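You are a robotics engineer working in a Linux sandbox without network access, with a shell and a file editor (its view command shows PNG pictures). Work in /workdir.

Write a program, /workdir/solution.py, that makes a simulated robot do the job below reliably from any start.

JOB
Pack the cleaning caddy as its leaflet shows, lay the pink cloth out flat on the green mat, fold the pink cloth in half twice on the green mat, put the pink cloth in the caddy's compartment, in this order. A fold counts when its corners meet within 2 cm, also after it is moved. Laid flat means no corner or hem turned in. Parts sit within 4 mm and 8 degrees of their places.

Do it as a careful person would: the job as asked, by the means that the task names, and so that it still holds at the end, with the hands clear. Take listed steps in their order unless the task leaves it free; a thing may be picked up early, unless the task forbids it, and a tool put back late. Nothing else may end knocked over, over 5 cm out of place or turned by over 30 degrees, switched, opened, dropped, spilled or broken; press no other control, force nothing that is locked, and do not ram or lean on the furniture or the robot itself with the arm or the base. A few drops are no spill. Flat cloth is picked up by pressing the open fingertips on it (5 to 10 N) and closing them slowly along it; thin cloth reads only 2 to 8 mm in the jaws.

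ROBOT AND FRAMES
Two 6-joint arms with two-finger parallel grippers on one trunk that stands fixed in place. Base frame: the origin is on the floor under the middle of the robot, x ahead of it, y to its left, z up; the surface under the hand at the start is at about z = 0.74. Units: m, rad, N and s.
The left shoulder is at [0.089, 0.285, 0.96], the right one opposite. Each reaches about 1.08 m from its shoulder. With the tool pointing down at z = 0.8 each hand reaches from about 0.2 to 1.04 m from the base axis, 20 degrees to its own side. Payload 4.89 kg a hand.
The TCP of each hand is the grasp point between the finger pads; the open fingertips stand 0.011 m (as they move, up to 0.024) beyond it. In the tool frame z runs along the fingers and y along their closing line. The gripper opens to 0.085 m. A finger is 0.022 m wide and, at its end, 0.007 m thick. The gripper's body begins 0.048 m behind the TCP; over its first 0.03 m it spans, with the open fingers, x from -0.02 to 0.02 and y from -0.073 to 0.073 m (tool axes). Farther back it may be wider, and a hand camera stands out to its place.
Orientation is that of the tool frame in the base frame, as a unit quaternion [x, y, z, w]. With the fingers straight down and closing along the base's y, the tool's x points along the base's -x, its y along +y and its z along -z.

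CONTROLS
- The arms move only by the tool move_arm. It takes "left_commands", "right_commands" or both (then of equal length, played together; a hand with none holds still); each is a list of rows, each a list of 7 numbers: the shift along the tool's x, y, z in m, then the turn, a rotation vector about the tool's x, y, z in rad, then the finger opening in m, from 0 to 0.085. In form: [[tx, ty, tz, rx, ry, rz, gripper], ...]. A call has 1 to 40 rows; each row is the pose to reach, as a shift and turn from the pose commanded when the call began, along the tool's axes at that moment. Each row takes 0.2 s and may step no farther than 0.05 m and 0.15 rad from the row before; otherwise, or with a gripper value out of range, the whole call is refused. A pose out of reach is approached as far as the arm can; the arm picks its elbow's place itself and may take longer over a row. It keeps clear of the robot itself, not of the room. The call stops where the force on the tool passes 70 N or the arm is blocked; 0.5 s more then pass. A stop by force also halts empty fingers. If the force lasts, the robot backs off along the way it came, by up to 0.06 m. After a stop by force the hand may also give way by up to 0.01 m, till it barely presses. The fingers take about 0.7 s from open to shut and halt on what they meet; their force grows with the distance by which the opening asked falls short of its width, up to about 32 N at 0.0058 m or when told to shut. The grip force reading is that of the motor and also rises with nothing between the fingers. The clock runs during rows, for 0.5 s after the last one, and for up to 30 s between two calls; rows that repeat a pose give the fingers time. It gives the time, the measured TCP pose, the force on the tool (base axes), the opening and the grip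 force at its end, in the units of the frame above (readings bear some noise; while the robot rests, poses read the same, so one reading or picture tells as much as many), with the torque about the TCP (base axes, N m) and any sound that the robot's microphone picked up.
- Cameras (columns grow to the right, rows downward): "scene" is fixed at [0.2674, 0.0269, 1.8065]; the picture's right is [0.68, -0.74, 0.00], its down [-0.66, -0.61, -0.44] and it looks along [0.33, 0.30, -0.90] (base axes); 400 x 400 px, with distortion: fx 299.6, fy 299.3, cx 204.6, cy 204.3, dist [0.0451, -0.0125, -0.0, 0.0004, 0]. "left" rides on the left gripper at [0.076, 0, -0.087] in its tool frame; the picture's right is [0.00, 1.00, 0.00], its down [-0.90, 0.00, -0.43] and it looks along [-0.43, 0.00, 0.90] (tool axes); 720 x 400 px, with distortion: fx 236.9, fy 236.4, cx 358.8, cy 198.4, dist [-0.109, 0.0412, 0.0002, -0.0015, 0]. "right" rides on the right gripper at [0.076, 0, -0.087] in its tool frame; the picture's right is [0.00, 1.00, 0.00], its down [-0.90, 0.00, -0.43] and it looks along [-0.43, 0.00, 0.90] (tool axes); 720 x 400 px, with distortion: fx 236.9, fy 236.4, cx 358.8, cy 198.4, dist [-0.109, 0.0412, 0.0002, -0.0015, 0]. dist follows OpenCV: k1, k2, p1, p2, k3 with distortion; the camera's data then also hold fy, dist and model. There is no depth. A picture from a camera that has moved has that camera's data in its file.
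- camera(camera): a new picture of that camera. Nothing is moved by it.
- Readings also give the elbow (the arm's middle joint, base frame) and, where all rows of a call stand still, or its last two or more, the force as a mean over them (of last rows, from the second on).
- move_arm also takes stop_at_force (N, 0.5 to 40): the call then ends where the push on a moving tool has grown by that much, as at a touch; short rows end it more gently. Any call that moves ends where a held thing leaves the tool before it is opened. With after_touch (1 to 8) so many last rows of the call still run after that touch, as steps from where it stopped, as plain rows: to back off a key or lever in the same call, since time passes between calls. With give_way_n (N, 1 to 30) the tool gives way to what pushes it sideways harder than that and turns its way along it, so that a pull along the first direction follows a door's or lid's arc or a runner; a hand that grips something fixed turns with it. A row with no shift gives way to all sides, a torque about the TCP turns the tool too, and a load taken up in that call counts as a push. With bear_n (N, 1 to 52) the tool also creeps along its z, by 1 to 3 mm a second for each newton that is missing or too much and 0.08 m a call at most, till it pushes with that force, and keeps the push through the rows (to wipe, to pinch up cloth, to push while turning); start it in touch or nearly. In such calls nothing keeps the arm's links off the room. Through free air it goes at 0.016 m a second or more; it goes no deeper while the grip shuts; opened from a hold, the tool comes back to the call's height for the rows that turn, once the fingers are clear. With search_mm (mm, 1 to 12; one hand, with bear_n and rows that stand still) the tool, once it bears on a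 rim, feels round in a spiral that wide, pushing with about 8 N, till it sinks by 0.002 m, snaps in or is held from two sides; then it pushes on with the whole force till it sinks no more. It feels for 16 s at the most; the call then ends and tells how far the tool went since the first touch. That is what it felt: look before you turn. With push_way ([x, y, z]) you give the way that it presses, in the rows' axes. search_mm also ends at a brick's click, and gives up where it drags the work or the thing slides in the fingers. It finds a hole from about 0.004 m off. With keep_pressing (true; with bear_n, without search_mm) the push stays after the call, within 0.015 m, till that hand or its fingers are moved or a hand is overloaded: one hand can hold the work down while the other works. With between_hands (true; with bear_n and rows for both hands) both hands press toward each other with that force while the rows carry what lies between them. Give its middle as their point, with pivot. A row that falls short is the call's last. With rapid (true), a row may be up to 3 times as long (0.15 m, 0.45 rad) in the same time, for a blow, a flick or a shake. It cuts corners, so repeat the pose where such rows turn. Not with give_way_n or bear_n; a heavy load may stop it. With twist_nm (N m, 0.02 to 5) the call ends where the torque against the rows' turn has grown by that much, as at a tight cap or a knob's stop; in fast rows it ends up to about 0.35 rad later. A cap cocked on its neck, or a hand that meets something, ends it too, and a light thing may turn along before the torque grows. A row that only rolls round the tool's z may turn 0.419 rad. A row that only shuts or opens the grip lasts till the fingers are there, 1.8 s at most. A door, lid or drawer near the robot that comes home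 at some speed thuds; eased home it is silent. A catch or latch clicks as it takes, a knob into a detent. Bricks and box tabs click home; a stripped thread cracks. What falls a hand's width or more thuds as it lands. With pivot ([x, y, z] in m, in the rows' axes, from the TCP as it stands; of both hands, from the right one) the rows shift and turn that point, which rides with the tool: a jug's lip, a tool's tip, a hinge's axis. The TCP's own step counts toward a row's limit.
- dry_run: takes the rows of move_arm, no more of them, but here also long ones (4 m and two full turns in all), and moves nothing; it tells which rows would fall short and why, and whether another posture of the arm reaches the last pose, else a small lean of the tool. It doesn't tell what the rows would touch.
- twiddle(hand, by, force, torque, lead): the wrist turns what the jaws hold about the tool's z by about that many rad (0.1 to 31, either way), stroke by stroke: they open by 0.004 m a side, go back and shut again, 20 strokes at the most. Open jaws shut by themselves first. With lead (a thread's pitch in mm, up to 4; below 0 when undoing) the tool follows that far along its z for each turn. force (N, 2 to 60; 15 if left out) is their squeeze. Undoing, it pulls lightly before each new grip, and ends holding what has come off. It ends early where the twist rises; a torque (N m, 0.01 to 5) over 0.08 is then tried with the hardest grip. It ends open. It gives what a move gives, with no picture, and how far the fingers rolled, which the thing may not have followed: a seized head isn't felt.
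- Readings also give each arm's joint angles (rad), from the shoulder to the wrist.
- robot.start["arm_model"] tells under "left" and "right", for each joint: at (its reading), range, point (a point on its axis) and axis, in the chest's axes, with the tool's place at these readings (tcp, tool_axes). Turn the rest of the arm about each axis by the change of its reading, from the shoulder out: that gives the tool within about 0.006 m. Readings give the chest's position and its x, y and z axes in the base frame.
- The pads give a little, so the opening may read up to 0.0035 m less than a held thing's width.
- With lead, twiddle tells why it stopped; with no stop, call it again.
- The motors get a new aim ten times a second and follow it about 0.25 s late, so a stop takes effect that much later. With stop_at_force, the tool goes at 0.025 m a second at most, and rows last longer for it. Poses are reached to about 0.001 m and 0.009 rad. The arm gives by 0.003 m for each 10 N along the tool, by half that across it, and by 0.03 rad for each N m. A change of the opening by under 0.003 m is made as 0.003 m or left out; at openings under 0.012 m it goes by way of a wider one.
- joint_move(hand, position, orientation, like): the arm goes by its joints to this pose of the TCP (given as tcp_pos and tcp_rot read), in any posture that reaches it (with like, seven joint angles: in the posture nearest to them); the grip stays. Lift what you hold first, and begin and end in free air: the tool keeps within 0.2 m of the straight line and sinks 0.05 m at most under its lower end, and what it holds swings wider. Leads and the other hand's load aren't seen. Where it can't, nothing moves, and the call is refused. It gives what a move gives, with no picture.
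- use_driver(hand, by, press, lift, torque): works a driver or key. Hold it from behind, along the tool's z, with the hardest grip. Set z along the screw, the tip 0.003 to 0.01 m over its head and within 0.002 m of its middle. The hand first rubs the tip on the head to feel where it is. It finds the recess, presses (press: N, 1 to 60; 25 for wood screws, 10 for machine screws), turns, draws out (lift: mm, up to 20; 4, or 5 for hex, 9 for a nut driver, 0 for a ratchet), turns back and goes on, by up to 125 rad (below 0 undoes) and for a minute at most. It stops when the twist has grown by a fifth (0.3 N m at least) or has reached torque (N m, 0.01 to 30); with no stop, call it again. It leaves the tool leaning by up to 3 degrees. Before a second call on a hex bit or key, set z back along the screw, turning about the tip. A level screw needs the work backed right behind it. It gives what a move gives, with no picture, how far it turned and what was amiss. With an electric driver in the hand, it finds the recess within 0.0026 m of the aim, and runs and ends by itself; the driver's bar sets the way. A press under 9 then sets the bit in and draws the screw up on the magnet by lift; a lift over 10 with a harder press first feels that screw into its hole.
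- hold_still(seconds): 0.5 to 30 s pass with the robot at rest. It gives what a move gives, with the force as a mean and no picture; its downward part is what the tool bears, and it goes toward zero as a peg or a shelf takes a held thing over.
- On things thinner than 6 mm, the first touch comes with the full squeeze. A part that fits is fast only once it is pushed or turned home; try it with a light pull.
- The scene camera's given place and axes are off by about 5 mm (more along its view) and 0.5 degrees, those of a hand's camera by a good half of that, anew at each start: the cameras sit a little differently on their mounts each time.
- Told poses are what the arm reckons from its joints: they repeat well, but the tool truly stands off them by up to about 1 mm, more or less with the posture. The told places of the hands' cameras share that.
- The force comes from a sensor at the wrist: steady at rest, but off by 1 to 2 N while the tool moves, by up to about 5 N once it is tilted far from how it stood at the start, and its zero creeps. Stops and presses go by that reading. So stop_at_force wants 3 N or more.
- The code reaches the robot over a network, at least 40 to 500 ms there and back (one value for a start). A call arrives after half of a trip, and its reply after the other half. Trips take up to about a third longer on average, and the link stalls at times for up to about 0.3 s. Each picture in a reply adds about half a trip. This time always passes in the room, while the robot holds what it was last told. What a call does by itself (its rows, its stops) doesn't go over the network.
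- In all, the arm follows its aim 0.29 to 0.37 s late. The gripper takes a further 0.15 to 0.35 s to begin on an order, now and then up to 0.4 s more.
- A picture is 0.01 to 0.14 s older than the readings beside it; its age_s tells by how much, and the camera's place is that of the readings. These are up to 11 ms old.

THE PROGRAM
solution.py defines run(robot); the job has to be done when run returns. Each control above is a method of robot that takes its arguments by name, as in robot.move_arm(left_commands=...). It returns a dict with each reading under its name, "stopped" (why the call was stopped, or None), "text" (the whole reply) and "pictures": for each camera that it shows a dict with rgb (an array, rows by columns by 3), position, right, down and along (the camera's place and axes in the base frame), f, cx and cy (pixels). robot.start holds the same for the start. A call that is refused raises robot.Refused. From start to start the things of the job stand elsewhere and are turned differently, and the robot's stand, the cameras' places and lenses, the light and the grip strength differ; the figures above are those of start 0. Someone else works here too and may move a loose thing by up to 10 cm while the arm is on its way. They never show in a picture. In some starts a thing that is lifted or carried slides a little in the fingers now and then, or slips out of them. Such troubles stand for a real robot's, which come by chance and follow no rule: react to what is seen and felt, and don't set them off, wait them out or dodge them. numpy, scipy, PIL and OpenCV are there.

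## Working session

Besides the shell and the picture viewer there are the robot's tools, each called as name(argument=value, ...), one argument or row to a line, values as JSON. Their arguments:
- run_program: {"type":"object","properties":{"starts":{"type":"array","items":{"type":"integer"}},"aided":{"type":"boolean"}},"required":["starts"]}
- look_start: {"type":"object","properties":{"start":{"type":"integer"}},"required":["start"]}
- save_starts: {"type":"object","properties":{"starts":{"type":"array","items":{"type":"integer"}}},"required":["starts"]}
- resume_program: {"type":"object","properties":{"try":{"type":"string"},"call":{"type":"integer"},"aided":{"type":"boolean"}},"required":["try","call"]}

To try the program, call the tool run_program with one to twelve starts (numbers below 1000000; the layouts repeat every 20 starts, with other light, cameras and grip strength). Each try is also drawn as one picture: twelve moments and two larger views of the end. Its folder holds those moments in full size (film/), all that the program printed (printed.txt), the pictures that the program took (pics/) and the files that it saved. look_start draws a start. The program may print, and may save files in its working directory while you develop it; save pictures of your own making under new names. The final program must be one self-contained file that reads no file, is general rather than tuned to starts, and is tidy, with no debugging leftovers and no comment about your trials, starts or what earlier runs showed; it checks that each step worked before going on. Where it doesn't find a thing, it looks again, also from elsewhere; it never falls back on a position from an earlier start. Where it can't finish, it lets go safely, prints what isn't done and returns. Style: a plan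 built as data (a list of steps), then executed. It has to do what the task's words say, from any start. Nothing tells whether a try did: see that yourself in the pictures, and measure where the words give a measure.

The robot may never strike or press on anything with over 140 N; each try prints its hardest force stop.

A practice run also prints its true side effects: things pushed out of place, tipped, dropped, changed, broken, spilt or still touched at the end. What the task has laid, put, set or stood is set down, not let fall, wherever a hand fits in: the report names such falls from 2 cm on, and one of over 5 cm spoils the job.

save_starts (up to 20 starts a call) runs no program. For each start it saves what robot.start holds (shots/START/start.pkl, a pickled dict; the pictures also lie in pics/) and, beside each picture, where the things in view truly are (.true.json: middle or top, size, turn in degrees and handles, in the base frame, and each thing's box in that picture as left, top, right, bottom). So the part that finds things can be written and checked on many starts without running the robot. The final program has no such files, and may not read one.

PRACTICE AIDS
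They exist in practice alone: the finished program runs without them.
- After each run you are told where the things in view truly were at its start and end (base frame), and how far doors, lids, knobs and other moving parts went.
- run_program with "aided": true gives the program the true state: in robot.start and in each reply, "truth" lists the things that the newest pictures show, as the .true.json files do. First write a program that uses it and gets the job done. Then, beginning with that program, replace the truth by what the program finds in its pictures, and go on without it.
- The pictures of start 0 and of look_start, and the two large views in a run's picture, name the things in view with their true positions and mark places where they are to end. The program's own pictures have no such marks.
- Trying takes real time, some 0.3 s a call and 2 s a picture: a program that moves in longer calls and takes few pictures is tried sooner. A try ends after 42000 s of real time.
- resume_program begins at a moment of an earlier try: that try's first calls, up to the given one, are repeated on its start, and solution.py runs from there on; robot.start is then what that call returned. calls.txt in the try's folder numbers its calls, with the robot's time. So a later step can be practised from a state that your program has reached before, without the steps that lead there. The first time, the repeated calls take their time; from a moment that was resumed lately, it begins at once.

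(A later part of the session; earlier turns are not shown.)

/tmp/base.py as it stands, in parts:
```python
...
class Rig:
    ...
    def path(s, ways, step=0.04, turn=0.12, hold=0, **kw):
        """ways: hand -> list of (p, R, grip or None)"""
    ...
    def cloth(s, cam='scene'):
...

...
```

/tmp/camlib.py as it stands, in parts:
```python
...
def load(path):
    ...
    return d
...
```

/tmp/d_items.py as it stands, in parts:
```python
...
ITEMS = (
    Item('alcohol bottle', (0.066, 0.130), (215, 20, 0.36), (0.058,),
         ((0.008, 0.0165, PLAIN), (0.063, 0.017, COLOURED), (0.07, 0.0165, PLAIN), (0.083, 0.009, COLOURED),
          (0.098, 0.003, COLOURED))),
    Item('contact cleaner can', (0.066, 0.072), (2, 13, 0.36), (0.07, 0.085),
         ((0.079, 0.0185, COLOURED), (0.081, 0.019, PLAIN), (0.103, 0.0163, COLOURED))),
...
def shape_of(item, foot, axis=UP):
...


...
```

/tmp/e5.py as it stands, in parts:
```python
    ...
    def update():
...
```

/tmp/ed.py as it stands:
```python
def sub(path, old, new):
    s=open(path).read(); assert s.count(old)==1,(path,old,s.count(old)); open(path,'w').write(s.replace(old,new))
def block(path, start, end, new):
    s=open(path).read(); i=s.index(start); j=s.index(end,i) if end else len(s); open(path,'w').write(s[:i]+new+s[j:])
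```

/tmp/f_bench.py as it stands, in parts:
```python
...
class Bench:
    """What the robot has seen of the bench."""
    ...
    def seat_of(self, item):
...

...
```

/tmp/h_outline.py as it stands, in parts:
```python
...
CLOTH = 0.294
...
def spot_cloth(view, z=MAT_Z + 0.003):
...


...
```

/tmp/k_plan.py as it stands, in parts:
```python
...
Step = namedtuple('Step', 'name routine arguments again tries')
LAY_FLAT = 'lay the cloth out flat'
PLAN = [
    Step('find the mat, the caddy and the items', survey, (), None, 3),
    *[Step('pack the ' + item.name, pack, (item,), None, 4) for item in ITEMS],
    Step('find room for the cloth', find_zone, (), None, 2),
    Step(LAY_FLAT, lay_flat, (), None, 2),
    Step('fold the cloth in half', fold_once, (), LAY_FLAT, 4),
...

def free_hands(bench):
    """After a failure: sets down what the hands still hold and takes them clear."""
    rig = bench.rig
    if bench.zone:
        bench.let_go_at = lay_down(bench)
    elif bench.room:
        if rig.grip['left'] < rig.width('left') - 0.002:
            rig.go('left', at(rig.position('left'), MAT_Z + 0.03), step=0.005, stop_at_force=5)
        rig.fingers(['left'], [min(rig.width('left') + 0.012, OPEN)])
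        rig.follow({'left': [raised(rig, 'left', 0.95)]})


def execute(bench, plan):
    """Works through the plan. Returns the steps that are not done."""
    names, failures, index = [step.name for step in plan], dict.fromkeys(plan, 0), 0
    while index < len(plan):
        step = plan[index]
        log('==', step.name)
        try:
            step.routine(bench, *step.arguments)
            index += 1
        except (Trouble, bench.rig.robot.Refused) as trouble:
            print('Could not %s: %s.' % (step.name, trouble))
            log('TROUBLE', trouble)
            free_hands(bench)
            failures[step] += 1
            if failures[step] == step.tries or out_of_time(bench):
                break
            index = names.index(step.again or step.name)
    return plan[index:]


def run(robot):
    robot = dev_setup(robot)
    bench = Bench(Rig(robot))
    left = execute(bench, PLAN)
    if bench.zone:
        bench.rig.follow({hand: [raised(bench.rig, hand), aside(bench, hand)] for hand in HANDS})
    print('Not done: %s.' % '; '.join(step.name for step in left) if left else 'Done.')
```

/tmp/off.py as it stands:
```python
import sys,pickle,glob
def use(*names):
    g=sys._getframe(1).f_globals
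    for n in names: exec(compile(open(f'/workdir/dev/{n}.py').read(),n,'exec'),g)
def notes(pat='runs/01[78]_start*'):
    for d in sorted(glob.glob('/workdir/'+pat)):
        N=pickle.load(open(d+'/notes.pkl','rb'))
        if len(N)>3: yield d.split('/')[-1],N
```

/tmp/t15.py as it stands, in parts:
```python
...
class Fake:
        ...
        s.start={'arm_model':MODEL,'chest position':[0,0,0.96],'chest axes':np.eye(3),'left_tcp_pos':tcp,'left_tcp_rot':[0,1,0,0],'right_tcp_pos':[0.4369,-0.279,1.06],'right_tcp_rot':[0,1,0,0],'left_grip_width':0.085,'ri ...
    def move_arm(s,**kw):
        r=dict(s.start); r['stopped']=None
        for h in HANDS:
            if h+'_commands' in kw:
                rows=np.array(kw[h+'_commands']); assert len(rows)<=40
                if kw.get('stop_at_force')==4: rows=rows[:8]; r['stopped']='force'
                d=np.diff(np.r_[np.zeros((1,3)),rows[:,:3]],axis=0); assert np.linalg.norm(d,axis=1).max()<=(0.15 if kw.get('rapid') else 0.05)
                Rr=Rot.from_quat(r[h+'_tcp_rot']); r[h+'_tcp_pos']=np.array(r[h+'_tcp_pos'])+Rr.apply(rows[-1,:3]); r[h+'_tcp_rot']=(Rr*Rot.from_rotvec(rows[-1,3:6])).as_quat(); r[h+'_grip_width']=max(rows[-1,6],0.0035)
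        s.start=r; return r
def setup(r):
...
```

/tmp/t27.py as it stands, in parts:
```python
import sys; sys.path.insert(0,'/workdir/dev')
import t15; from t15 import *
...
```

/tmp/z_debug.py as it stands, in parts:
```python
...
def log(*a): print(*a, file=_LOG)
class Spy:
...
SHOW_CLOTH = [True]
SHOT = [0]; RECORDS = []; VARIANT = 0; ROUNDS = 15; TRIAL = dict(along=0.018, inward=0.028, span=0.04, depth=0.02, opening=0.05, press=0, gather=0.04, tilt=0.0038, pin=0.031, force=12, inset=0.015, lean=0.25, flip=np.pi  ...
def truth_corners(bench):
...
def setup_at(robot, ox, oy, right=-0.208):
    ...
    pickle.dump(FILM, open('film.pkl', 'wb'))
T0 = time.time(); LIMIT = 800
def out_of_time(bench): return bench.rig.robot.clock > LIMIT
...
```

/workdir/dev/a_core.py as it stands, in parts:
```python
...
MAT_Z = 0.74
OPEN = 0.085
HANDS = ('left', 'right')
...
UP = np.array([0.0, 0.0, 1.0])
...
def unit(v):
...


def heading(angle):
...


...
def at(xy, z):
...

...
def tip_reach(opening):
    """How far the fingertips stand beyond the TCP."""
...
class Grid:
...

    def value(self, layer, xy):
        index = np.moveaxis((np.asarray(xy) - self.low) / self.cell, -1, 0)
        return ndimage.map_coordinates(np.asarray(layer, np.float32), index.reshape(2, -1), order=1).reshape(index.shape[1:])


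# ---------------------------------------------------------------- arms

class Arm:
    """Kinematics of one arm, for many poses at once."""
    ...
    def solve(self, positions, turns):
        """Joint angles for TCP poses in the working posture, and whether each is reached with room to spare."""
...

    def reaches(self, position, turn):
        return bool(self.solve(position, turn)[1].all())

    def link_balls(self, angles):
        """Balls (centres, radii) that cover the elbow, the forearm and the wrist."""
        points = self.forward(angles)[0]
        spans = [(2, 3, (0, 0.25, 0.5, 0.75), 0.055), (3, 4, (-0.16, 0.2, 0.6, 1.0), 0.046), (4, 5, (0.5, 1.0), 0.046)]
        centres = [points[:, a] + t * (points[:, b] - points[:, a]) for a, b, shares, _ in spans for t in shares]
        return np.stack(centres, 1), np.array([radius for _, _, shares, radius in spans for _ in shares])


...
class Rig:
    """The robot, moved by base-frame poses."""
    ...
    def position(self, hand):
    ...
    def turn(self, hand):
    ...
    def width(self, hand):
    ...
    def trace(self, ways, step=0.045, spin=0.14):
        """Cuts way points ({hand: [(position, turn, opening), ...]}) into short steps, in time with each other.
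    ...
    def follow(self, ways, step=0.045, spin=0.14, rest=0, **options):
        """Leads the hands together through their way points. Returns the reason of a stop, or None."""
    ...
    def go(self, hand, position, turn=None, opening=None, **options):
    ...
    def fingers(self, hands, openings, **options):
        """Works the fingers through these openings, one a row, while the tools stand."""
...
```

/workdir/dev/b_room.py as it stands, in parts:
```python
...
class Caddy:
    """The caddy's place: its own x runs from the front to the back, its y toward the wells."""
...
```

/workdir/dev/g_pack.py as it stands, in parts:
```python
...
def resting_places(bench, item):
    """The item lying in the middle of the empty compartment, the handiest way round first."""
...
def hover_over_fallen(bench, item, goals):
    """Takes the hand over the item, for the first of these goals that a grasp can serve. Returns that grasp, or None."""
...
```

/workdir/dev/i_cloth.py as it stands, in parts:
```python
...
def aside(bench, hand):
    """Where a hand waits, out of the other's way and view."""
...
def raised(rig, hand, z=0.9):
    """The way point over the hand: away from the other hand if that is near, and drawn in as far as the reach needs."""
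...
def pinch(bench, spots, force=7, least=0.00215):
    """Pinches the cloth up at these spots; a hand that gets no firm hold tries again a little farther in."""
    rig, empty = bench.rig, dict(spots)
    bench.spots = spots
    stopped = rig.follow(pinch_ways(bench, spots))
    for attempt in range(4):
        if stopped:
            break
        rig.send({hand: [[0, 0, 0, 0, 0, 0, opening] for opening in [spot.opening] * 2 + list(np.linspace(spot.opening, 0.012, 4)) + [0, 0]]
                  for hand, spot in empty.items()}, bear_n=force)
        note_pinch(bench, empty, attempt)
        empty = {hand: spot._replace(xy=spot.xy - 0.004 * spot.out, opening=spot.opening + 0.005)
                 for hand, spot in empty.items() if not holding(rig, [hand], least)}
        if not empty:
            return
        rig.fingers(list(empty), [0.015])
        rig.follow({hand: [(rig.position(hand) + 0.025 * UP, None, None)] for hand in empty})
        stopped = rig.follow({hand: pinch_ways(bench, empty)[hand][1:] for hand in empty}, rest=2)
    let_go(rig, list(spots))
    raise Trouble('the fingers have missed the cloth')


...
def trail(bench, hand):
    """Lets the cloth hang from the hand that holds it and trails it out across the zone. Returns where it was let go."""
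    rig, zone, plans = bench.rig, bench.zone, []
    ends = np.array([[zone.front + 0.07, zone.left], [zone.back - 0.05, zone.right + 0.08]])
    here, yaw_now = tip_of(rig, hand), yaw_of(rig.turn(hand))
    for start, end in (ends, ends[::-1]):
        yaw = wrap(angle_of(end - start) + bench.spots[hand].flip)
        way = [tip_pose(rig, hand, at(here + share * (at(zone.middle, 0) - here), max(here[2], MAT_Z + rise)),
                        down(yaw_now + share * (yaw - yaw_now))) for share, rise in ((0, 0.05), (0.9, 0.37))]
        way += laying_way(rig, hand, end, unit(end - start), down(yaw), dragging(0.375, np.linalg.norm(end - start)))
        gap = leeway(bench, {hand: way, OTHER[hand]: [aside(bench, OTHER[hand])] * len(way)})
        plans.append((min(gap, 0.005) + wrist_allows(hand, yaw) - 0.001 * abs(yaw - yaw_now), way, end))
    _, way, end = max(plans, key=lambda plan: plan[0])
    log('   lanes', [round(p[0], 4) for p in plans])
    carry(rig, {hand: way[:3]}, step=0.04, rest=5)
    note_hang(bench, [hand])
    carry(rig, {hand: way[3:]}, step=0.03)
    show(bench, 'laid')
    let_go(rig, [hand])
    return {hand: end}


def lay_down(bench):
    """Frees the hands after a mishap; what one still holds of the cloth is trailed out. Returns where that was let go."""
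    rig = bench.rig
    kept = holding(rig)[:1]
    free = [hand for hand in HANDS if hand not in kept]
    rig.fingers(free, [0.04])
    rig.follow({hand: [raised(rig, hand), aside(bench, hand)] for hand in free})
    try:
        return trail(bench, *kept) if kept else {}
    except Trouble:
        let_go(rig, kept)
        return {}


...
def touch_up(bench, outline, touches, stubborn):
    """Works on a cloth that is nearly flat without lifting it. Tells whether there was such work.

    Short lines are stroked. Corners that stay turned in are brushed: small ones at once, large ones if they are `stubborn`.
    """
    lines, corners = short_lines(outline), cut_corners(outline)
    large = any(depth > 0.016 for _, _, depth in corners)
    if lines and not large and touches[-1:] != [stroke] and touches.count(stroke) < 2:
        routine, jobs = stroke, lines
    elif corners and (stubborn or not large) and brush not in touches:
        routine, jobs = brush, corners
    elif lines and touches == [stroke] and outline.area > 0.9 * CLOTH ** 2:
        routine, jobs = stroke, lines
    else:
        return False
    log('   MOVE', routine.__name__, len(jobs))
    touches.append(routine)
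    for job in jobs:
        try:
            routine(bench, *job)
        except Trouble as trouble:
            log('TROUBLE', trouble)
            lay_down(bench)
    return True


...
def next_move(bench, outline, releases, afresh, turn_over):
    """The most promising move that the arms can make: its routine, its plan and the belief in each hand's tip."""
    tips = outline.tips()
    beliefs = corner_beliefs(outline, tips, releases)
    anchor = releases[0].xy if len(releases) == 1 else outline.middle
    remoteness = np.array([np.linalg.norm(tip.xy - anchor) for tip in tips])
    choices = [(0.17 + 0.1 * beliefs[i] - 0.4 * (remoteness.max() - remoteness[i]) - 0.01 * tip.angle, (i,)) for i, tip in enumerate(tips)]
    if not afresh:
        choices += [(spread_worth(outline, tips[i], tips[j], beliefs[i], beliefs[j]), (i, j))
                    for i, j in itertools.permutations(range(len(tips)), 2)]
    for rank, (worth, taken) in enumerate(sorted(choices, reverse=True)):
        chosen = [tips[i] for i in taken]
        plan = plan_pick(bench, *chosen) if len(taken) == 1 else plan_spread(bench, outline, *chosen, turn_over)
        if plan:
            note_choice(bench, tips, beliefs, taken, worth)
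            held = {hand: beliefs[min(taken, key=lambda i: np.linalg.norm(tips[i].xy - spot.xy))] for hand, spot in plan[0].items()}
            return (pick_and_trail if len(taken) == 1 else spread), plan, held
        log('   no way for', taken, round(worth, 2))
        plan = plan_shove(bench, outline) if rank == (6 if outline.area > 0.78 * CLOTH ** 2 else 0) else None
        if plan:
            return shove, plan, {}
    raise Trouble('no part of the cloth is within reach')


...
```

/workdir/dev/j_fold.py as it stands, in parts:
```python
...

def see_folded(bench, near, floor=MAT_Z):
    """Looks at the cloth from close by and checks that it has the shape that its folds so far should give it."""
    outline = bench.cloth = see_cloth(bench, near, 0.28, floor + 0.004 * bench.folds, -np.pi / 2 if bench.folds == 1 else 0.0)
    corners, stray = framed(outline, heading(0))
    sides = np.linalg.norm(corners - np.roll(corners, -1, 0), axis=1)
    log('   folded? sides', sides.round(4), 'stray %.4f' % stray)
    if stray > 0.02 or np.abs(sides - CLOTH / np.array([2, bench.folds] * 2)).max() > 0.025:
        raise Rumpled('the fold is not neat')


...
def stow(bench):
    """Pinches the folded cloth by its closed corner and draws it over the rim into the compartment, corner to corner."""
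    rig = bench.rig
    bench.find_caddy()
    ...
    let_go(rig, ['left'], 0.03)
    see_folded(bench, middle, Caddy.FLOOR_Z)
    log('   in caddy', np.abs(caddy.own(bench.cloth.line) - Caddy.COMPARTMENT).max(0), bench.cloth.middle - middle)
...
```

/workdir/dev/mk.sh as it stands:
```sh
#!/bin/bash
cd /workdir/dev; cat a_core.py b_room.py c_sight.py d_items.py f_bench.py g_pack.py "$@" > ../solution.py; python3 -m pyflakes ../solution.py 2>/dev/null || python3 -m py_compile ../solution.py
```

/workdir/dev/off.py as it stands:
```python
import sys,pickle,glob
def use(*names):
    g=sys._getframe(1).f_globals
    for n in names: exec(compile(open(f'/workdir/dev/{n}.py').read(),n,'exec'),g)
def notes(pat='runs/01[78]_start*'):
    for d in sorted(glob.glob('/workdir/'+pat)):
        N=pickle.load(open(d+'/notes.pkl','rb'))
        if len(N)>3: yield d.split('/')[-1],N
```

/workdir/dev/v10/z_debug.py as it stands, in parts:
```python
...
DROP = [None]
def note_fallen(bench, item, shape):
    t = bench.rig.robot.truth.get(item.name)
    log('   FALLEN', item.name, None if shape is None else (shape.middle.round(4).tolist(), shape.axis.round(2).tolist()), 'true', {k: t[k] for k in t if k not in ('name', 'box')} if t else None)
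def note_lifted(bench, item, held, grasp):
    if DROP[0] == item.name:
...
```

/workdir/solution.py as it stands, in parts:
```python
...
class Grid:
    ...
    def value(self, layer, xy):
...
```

```bash
cd /workdir/dev; cat > /tmp/e3.py <<'EOF'
import sys,re; sys.path.insert(0,'/workdir/dev')
from ed import sub, block
sub('j_fold.py', "def see_folded(bench, near, floor=MAT_Z):", "def see_folded(bench, near, floor=MAT_Z, allowed=0.012):")
sub('j_fold.py', '''    if stray > 0.02 or np.abs(sides - CLOTH / np.array([2, bench.folds] * 2)).max() > 0.025:
''', '''    if max(stray, np.abs(sides - 1.01 * CLOTH / np.array([2, bench.folds] * 2)).max()) > allowed:
''')
sub('j_fold.py', "see_folded(bench, middle, Caddy.FLOOR_Z)", "see_folded(bench, middle, Caddy.FLOOR_Z, 0.025)")
block('k_plan.py', "def free_hands(bench):", None, '''def free_hands(bench):
    """Sets down what the hands still hold and takes them clear."""
    rig = bench.rig
    if bench.zone:
        bench.let_go_at = lay_down(bench)
    elif bench.room:
        if rig.grip['left'] < rig.width('left') - 0.002:
            rig.go('left', at(rig.position('left'), MAT_Z + 0.03), step=0.005, stop_at_force=5)
        rig.fingers(['left'], [min(rig.width('left') + 0.012, OPEN)])
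        rig.follow({'left': [raised(rig, 'left', 0.95)]})


def execute(bench, plan):
    """Works through the plan. Returns the steps that are not done."""
    names, failures, index = [step.name for step in plan], dict.fromkeys(plan, 0), 0
    while index < len(plan):
        step = plan[index]
        log('==', step.name)
        try:
            step.routine(bench, *step.arguments)
            index += 1
        except (Trouble, bench.rig.robot.Refused) as trouble:
            print('Could not %s: %s.' % (step.name, trouble))
            log('TROUBLE', trouble)
            free_hands(bench)
            failures[step] += 1
            index = names.index(step.again or step.name)
            if failures[step] == step.tries:
                break
    return plan[index:]


def run(robot):
    bench = Bench(Rig(robot))
    left = execute(bench, PLAN)
    if bench.zone:
        bench.rig.follow({hand: [raised(bench.rig, hand), aside(bench, hand)] for hand in HANDS})
    print('Not done: %s.' % '; '.join(step.name for step in left) if left else 'Done.')
''')
sub('k_plan.py', "Step(LAY_FLAT, lay_flat, (), None, 2)", "Step(LAY_FLAT, lay_flat, (), None, 3)")
block('z_debug.py', "T0 = time.time(); LIMIT", None, '''LIMIT = 1100
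class TimeUp(Exception): pass
_see_cloth, _run = globals().get('see_cloth'), globals().get('run')
def see_cloth(bench, *a, **k):
    if getattr(bench.rig.robot, 'clock', 0) > LIMIT and not bench.folds: raise TimeUp
    return _see_cloth(bench, *a, **k)
def run(robot):
    SHOW_CLOTH[0] = False
    try: _run(Spy(robot))
    except TimeUp: print('TIME UP')
''')
sub('z_debug.py', "ROUNDS = 15; ", "")
EOF
python3 /tmp/e3.py; grep -n "TRIAL\|VARIANT\|film(" [a-k]_*.py | grep -v "_v[12]\|e_common"; sed -i 's/^_see_cloth, _run/_see_cloth, _run/' z_debug.py; python3 t27.py
```

```text
(0, 0) |fold_once drapes [(-0.0, 11), (0.0047, 6)] part [0.035] |fold_again drapes 0.0099584719073974 part [0.025] part [0.073] |stow part [0.171] part [0.027]
(-0.05, -0.05) |fold_once drapes [(-0.0, 11), (0.0047, 6)] part [0.035] |fold_again drapes 0.0099584719073974 part [0.025] part [0.073] |stow part [0.171] part [0.019]
(0, 0.05) |fold_once drapes [(-0.0, 11), (0.0047, 6)] part [0.035] |fold_again drapes 0.0099584719073974 part [0.025] part [0.073] |stow part [0.171] part [0.036]
(0.1, 0.1) |fold_once drapes [(-0.0, 11), (0.0047, 6)] part [0.035] |fold_again drapes 0.0099584719073974 part [0.025] part [0.0, -0.001, -0.002, -0.003, -0.004] |stow part [0.171] part [0.04]
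(0.1, 0.05) |fold_once drapes [(-0.0003, 11), (0.0044, 6)] part [0.035] |fold_again drapes 0.0099584719073974 part [0.025] part [0.0, -0.001, -0.002, -0.003, -0.004] |stow part [0.171] part [0.031]
(0.05, 0.05) |fold_once drapes [(-0.0, 11), (0.0047, 6)] part [0.035] |fold_again drapes 0.0099584719073974 part [0.025] part [0.073] |stow part [0.171] part [0.034]
(-0.05, 0.1) |fold_once drapes [(-0.0, 11), (0.0047, 6)] part [0.035] |fold_again drapes 0.0099584719073974 part [0.025] part [0.073] |stow part [0.159] part [0.041]
(-0.1, -0.05) |fold_once drapes [(-0.0, 11), (0.0047, 6)] part [0.036] |fold_again drapes 0.0099584719073974 part [0.025] part [0.073] |stow part [0.171] part [0.021]
(0, -0.05) |fold_once drapes [(-0.0, 11), (0.0047, 6)] part [0.035] |fold_again drapes 0.0099584719073974 part [0.025] part [0.073] |stow part [0.171] part [0.018]
(-0.1, 0.1) |fold_once drapes [(-0.0, 11), (0.0047, 6)] part [0.035] |fold_again drapes 0.0099584719073974 part [0.025] part [0.073] |stow part [0.162] part [0.041]
(-0.05, 0) |fold_once drapes [(-0.0, 11), (0.0047, 6)] part [0.035] |fold_again drapes 0.0099584719073974 part [0.025] part [0.073] |stow part [0.171] part [0.029]
(-0.1, 0.05) |fold_once drapes [(-0.0, 11), (0.0047, 6)] part [0.036] |fold_again drapes 0.0099584719073974 part [0.025] part [0.073] |stow part [0.171] part [0.041]
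```

```bash
cd /workdir/dev; cat > t35.py <<'EOF'
import sys; sys.path.insert(0,'/workdir/dev')
import t15; from t15 import *
Fake.dry_run=lambda s,**k: {'text':'every row is in reach'}
item=ITEMS[4]
for (ox,oy),mid,ax in [((-.05,0),(0.599,0.5608,0.7829),(0.85,-0.24,0.47)),((0,0),(0.6411,0.5707,0.7823),(0.01,0.94,0.33))]+[((0,0),tuple(np.array([0.644,0.565,0.782])+0.006*at(heading(a),0)),tuple(at(0.85*heading(a),0.52))) for a in np.arange(-3,3.1,0.75)]:
    bench=setup_at(Fake([0.5,0.3,1.1]),ox,oy); del bench.room.things['solder tube']
    ax=unit(ax); bench.room.things[item.name]=shape_of(item,np.array(mid)-ax*item.height/2,ax); t=time.time()
    seat=bench.seat_of(item); g=hover_over_fallen(bench,item,[seat]+resting_places(bench,item))
    print(np.round(ax,2),'rake' if g is None else ('direct' if g.goal is seat else 'relay', g.turn.apply(UP).round(2), (g.position+g.turn.apply(UP)*tip_reach(0.044)).round(3), g.end_turn.apply(UP).round(2)),'%.0fs'%(time.time()-t))
EOF
python3 t35.py
```

```text
[ 0.85 -0.24  0.47] rake 9s
[0.01 0.94 0.33] rake 9s
[-0.84 -0.12  0.52] rake 9s
[-0.54 -0.66  0.52] ('direct', array([ 0.29,  0.35, -0.89]), array([0.63 , 0.548, 0.781]), array([ 0.26,  0.45, -0.85])) 1s
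[ 0.06 -0.85  0.52] rake 7s
[ 0.62 -0.58  0.52] rake 7s
[0.85 0.   0.52] rake 7s
[0.62 0.58 0.52] ('relay', array([ 0.56,  0.52, -0.64]), array([0.657, 0.577, 0.781]), array([-0.24, -0.22, -0.95])) 3s
[0.06 0.85 0.52] rake 7s
[-0.54  0.66  0.52] rake 7s
[-0.84  0.12  0.52] rake 8s
```

```bash
cd /workdir/dev; cat > strip.py <<'EOF'
"""Builds the clean solution from the sources: drops the statements that only log."""
import ast, re, sys
PARTS = 'a_core b_room c_sight d_items f_bench g_pack h_outline i_cloth j_fold k_plan'.split()
DEBUG = {'log', 'show', 'film', 'record', 'note_pinch', 'note_hang', 'note_choice', 'note_fallen', 'note_lifted'}
text = open('/workdir/dev/head.txt').read() + ''.join(open('/workdir/dev/%s.py' % p).read() for p in PARTS)
lines, drop = text.split('\n'), set()
for node in ast.walk(ast.parse(text)):
    if isinstance(node, ast.Expr) and isinstance(node.value, ast.Call) and getattr(node.value.func, 'id', None) in DEBUG:
        assert not lines[node.lineno - 1][:node.col_offset].strip() and not lines[node.end_lineno - 1][node.end_col_offset:].strip(), lines[node.lineno - 1]
        drop.update(range(node.lineno - 1, node.end_lineno))
text = '\n'.join(line for i, line in enumerate(lines) if i not in drop)
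text = re.sub(r'except Trouble as trouble:\n(?!.*trouble)', 'except Trouble:\n', text)
text = re.sub(r'\n{4,}', '\n\n\n', text).rstrip('\n') + '\n'
ast.parse(text)
open(sys.argv[1], 'w').write(text)
EOF
cat > head.txt <<'EOF'
"""Packs the cleaning caddy, lays the pink cloth flat, folds it in half twice and puts it in the caddy's compartment.

The job is the list PLAN at the end of the file. Everything is found with the left hand's camera.
"""
EOF
python3 strip.py /tmp/clean.py; wc /tmp/clean.py; python3 -m pyflakes /tmp/clean.py; grep -n "log\b\|show(" /tmp/clean.py | head; ./mk.sh h_outline.py i_cloth.py j_fold.py k_plan.py z_debug.py; tail -15 ../solution.py
```

```text
 1836 11960 96151 /tmp/clean.py
def film(bench, text, hands=HANDS):
    for h in hands:
        im = np.asarray(bench.rig.robot.camera(camera=h)['pictures'][h]['rgb'])[100:400, 160:560, ::-1].copy()
        cv2.putText(im, '%s %s w%.1f' % (h[0], text, 1000 * bench.rig.width(h)), (3, 14), 0, 0.5, (0, 255, 255), 1); FILM.append(im)
    pickle.dump(FILM, open('film.pkl', 'wb'))
LIMIT = 1100
class TimeUp(Exception): pass
_see_cloth, _run = globals().get('see_cloth'), globals().get('run')
def see_cloth(bench, *a, **k):
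    if getattr(bench.rig.robot, 'clock', 0) > LIMIT and not bench.folds: raise TimeUp
    return _see_cloth(bench, *a, **k)
def run(robot):
    SHOW_CLOTH[0] = False
    try: _run(Spy(robot))
    except TimeUp: print('TIME UP')
python3.13: No module named pyflakes
```

```bash
cd /workdir/dev; cat > lint.py <<'EOF'
import ast, sys, builtins, symtable, collections
src=open(sys.argv[1]).read(); top=symtable.symtable(src,'x','exec')
defined={s.get_name() for s in top.get_symbols() if s.is_assigned() or s.is_imported() or s.is_namespace()}
used=set()
def walk(t):
    for s in t.get_symbols():
        if s.is_referenced() and (s.is_global() or t is top):
            used.add(s.get_name())
            if s.get_name() not in defined and not hasattr(builtins,s.get_name()): print('undefined',s.get_name(),'in',t.get_name())
        if t is not top and str(t.get_type()).lower().endswith('function') and s.is_local() and not s.is_referenced() and s.get_name()[0] not in '_.' and s.get_name()!='self' and not any(s.get_name() in c.get_identifiers() for c in t.get_children()): print('unused local',s.get_name(),'in',t.get_name())
    for c in t.get_children(): walk(c)
walk(top); print('unused globals',sorted(defined-used))
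tree=ast.parse(src); attrs=collections.Counter(n.attr for n in ast.walk(tree) if isinstance(n,ast.Attribute) and isinstance(n.ctx,ast.Load))
print('unused methods',[f.name for c in ast.walk(tree) if isinstance(c,ast.ClassDef) for f in c.body if isinstance(f,ast.FunctionDef) and not attrs[f.name] and f.name[0]!='_'])
print('long lines',[i+1 for i,l in enumerate(src.split('\n')) if len(l)>150])
EOF
python3 lint.py /tmp/clean.py; python3 lint.py ../solution.py | grep undefined; sed -i 's/^Fake.dry_run.*//' t35.py; sed -i "s/^    def move_arm(s,\*\*kw):/    def dry_run(s,**kw): return {'text':'every row is in reach'}\n    def move_arm(s,**kw):/" t15.py; python3 t30.py 1 10; cat t29.py
```

```text
unused local points in link_balls
unused local elbow in hand_balls
unused local shoulder in hand_balls
unused local chest in __init__
unused local shift in trace
unused local origin in meets_itself
unused local start in meets_itself
unused local rest in follow
unused local origin in follow
unused local back in follow
unused local openings in fingers
unused local skip in clearance
unused local moved in misses
unused local ring in rims
unused local radius in rims
unused local top in looks
unused local item in best_pose
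unused local view in note_items
unused local but in note_items
unused local pitch in holds
unused local width in choose_grasp
unused local middle in resting_places
unused local yaws in rake
unused local run in __init__
unused local count in leeway
unused local ways in part_hands
unused local up in part_hands
unused local detour in part_hands
unused local zone in see_cloth
unused local bench in pinch_ways
unused local spot in pinch_ways
unused local rig in holding
unused local least in holding
unused local least in pinch
unused local attempt in pinch
unused local rig in laying_way
unused local hand in laying_way
unused local end in laying_way
unused local turn in laying_way
unused local axis in laying_way
unused local here in trail
unused local tips in plan_spread
unused local ways in plan_spread
unused local yaws in spread
unused local stations in spread
unused local ahead in spread
unused local lay in spread
unused local a in short_lines
unused local b in short_lines
unused local c in short_lines
unused local d in short_lines
unused local lack in stroke
unused local side in stroke
unused local turn in stroke
unused local pin in brush
unused local turn in brush
unused local beliefs in next_move
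unused local anchor in next_move
unused local remoteness in next_move
unused local worth in next_move
unused local held in lay_flat
unused local middle in plan_drape
unused local ways in fold_once
unused local approach in fold_again
unused globals ['pack', 'run']
unused methods ['value', 'reaches']
long lines [1185, 1291]
(0.05, 0.05) flux pe [0.53 0.61] 0.74 h2.8 peeks 5 rake RAKE 0.015 0.0175 [-0.31 -0.95  0.  ] 9s
(0, 0.05) contact [0.49 0.52] 0.74 h0.3 peeks 6 relay 4s
(-0.05, 0) flux pe [0.52 0.37] 0.74 h-0.3 peeks 9 direct 1s
(-0.05, 0) contact [0.69 0.53] 0.77 h-2.4 peeks 7 direct 1s
(0.1, 0.05) flux pe [0.49 0.43] 0.74 h2.6 peeks 9 direct 1s
(-0.05, 0) swab tu [0.69 0.57] 0.77 h-2.7 peeks 7 rake RAKE 0.022 0.025 [ 0.38 -0.92  0.  ] 6s
(0, 0.05) flux pe [0.57 0.29] 0.74 h2.1 peeks 10 direct 1s
(0, -0.05) flux pe [0.49 0.49] 0.74 h0.6 peeks 8 relay 3s
(0.05, 0.05) solder  [0.5  0.55] 0.74 h2.1 peeks 7 relay 3s
(0.05, 0.05) alcohol [0.53 0.2 ] 0 h-2.0 peeks 10 relay 2s
import sys; sys.path.insert(0,'/workdir/dev')
import t15; from t15 import *
t15.log=lambda *a: print(*a) if not str(a[0]).startswith('   part') else None
for n in ('show','note_pinch','film','note_hang','note_choice'): setattr(t15,n,lambda *a:None)
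for a in sys.argv[1:]:
    d,ks=a.split(':'); R=pickle.load(open(glob.glob('/workdir/runs/*'+d+'/cloth.pkl')[-1],'rb'))
    for r in [r for r in R if str(r['n']) in ks.split(',')]:
        bench=setup(r); o=spot_cloth(bench.view); print('==',d,r['n'],r['truth']['lies_open'],round(flatness(o),4)); t=time.time()
        touches=[]; touch_up(bench,o,touches,True); touch_up(bench,o,touches,True)
        routine,plan,held=next_move(bench,o,[],False,False); routine(bench,*plan); print(routine.__name__,{h:(s.xy.round(3),s.out.round(2),round(s.yaw,2)) for h,s in plan[0].items()},round(time.time()-t,1))
```

```bash
cd /workdir/dev; python3 - <<'EOF'
import sys; sys.path.insert(0,'/workdir/dev')
from ed import sub, block
s=open('a_core.py').read()
i=s.index("\n    def value(self, layer, xy):"); j=s.index("\n\n# ---------------------------------------------------------------- arms"); s=s[:i]+s[j:]
i=s.index("    def reaches(self"); j=s.index("    def link_balls"); s=s[:i]+s[j:]
open('a_core.py','w').write(s)
EOF
sed -n '/def outline/,/class Arm/p' a_core.py; grep -n "brush" -B4 ../runs/039_start414/log.txt | grep "pic" | head -3; python3 - <<'EOF'
import pickle
print([r['n'] for r in pickle.load(open('/workdir/runs/039_start414/cloth.pkl','rb'))])
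EOF
```

```text
    def outline(self, mask):
        """The outline of the mask's largest patch, counter-clockwise, in metres."""
        contours, _ = cv2.findContours(mask.astype(np.uint8), cv2.RETR_EXTERNAL, cv2.CHAIN_APPROX_NONE)
        line = self.low + self.cell * max(contours, key=cv2.contourArea)[:, 0, ::-1]
        return line if cross2(line, np.roll(line, -1, 0)).sum() > 0 else line[::-1]


# ---------------------------------------------------------------- arms

class Arm:
315-#202 pic left
[122, 124, 131, 139, 151, 159, 169, 171, 173, 187, 198, 200, 202, 208, 210, 212, 220, 239, 243, 258]
```

```bash
cd /workdir/dev; python3 t29.py 039_start414:187,202 2>&1 | cut -c1-200; ./mk.sh h_outline.py i_cloth.py j_fold.py k_plan.py z_debug.py
```

```text
   flat? sides [0.293 0.297 0.255 0.279] stray 0.016 area 0.911 [0.036 0.041 0.073 0.036]
== 039_start414 187 0.91 0.0394
   corner depths [ 6.9  5.8 -3.6 -3.6]
   MOVE stroke 4
   stroke lack 0.005 gap 0.012 [[0.56, 0.258], [0.584, -0.031]]
   stroke lack 0.019 gap 0.012 [[0.675, 0.265], [0.681, -0.01]]
   stroke lack 0.019 gap 0.011 [[0.708, 0.129], [0.434, 0.098]]
   stroke lack 0.029 gap 0.011 [[0.716, 0.027], [0.454, -0.016]]
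   corner depths [ 6.9  5.8 -3.6 -3.6]
   MOVE brush 1
   brush depth 0.007 gap 0.004 [0.42 0.24] [-0.77  0.63]
   span 0.252 way 1
   lay leeway -1.0000
spread {'left': (array([0.443, 0.217]), array([-1.  , -0.06]), 0.06), 'right': (array([0.685, 0.237]), array([0.95, 0.32]), 0.32)} 6.3
   flat? sides [0.299 0.288 0.277 0.29 ] stray 0.008 area 0.961 [0.033 0.041 0.053 0.019]
== 039_start414 202 0.96 0.017
   corner depths [4.4 3.7 8.2 2.7]
   MOVE stroke 1
   stroke lack 0.018 gap 0.009 [[0.73, 0.019], [0.456, -0.015]]
   corner depths [4.4 3.7 8.2 2.7]
   MOVE brush 1
   brush depth 0.008 gap 0.003 [ 0.729 -0.008] [ 0.77 -0.64]
   span 0.261 way -1
   lay leeway 0.0188
spread {'left': (array([0.694, 0.245]), array([0.99, 0.16]), 0.16), 'right': (array([0.444, 0.212]), array([-1.  , -0.07]), 0.07)} 3.0
```

```bash
cd /workdir/dev; cat > t36.py <<'EOF'
import sys; sys.path.insert(0,'/workdir/dev')
import t15; from t15 import *
for n in ('show','note_pinch','film','note_hang','note_choice','log'): setattr(t15,n,lambda *a:None)
R=pickle.load(open('/workdir/runs/039_start414/cloth.pkl','rb')); r=[r for r in R if r['n']==187][0]
bench=setup(r); o=spot_cloth(bench.view); print(vars(bench.zone))
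oc=t15.carry
def carry2(rig,ways,**k):
    for h,way in rig.trace(ways,step=0.04,spin=0.2).items():
        ang,ok=rig.arms[h].solve(np.array([p for p,_,_ in way]),Rot.concatenate([q for _,q,_ in way]))
        for (p,q,_),a,k_ in zip(way,ang,ok):
            if not k_: print(h,p.round(3),a.round(2))
    oc(rig,ways,**k)
t15.carry=carry2
routine,plan,held=next_move(bench,o,[],False,False); routine(bench,*plan)
EOF
python3 t36.py; grep -h "lay leeway" ../runs/039*/log.txt | sort | uniq -c | sort -k4 -n | head -8; grep -h "TEXT" ../runs/039*/log.txt | grep -v "joint 5" | cut -c1-220 | head -20
```

```text
{'front': np.float64(0.358), 'back': np.float64(0.748), 'right': np.float64(-0.10881331906101467), 'left': np.float64(0.3711866809389853), 'middle': array([0.538     , 0.13118668])}
left [0.288 0.254 0.874] [ 0.13 -0.4   2.61  2.21  1.57 -1.44]
      2    lay leeway -1.0000
      1    lay leeway 0.0150
      1    lay leeway 0.0168
      3    lay leeway 0.0176
      1    lay leeway 0.0206
     32    lay leeway 0.0208
   TEXT left hand out of reach, approached as far as the arm can: row 5 (row 5: the arm would meet the other arm; short by 0.012 m and 0.0 rad) / right hand out of reach, approached as far as the arm can: row 5 (row 5: t
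   TEXT left hand out of reach, approached as far as the arm can: row 5 (row 5: the arm would meet the robot's body; short by 0.001 m and 0.087 rad)
   TEXT right hand out of reach, approached as far as the arm can: row 12 (row 12: the arm would meet the other arm; short by 0.025 m and 0.0 rad)
   TEXT left hand out of reach, approached as far as the arm can: row 5 (row 5: the arm would meet the other arm; short by 0.003 m and 0.0 rad)
```

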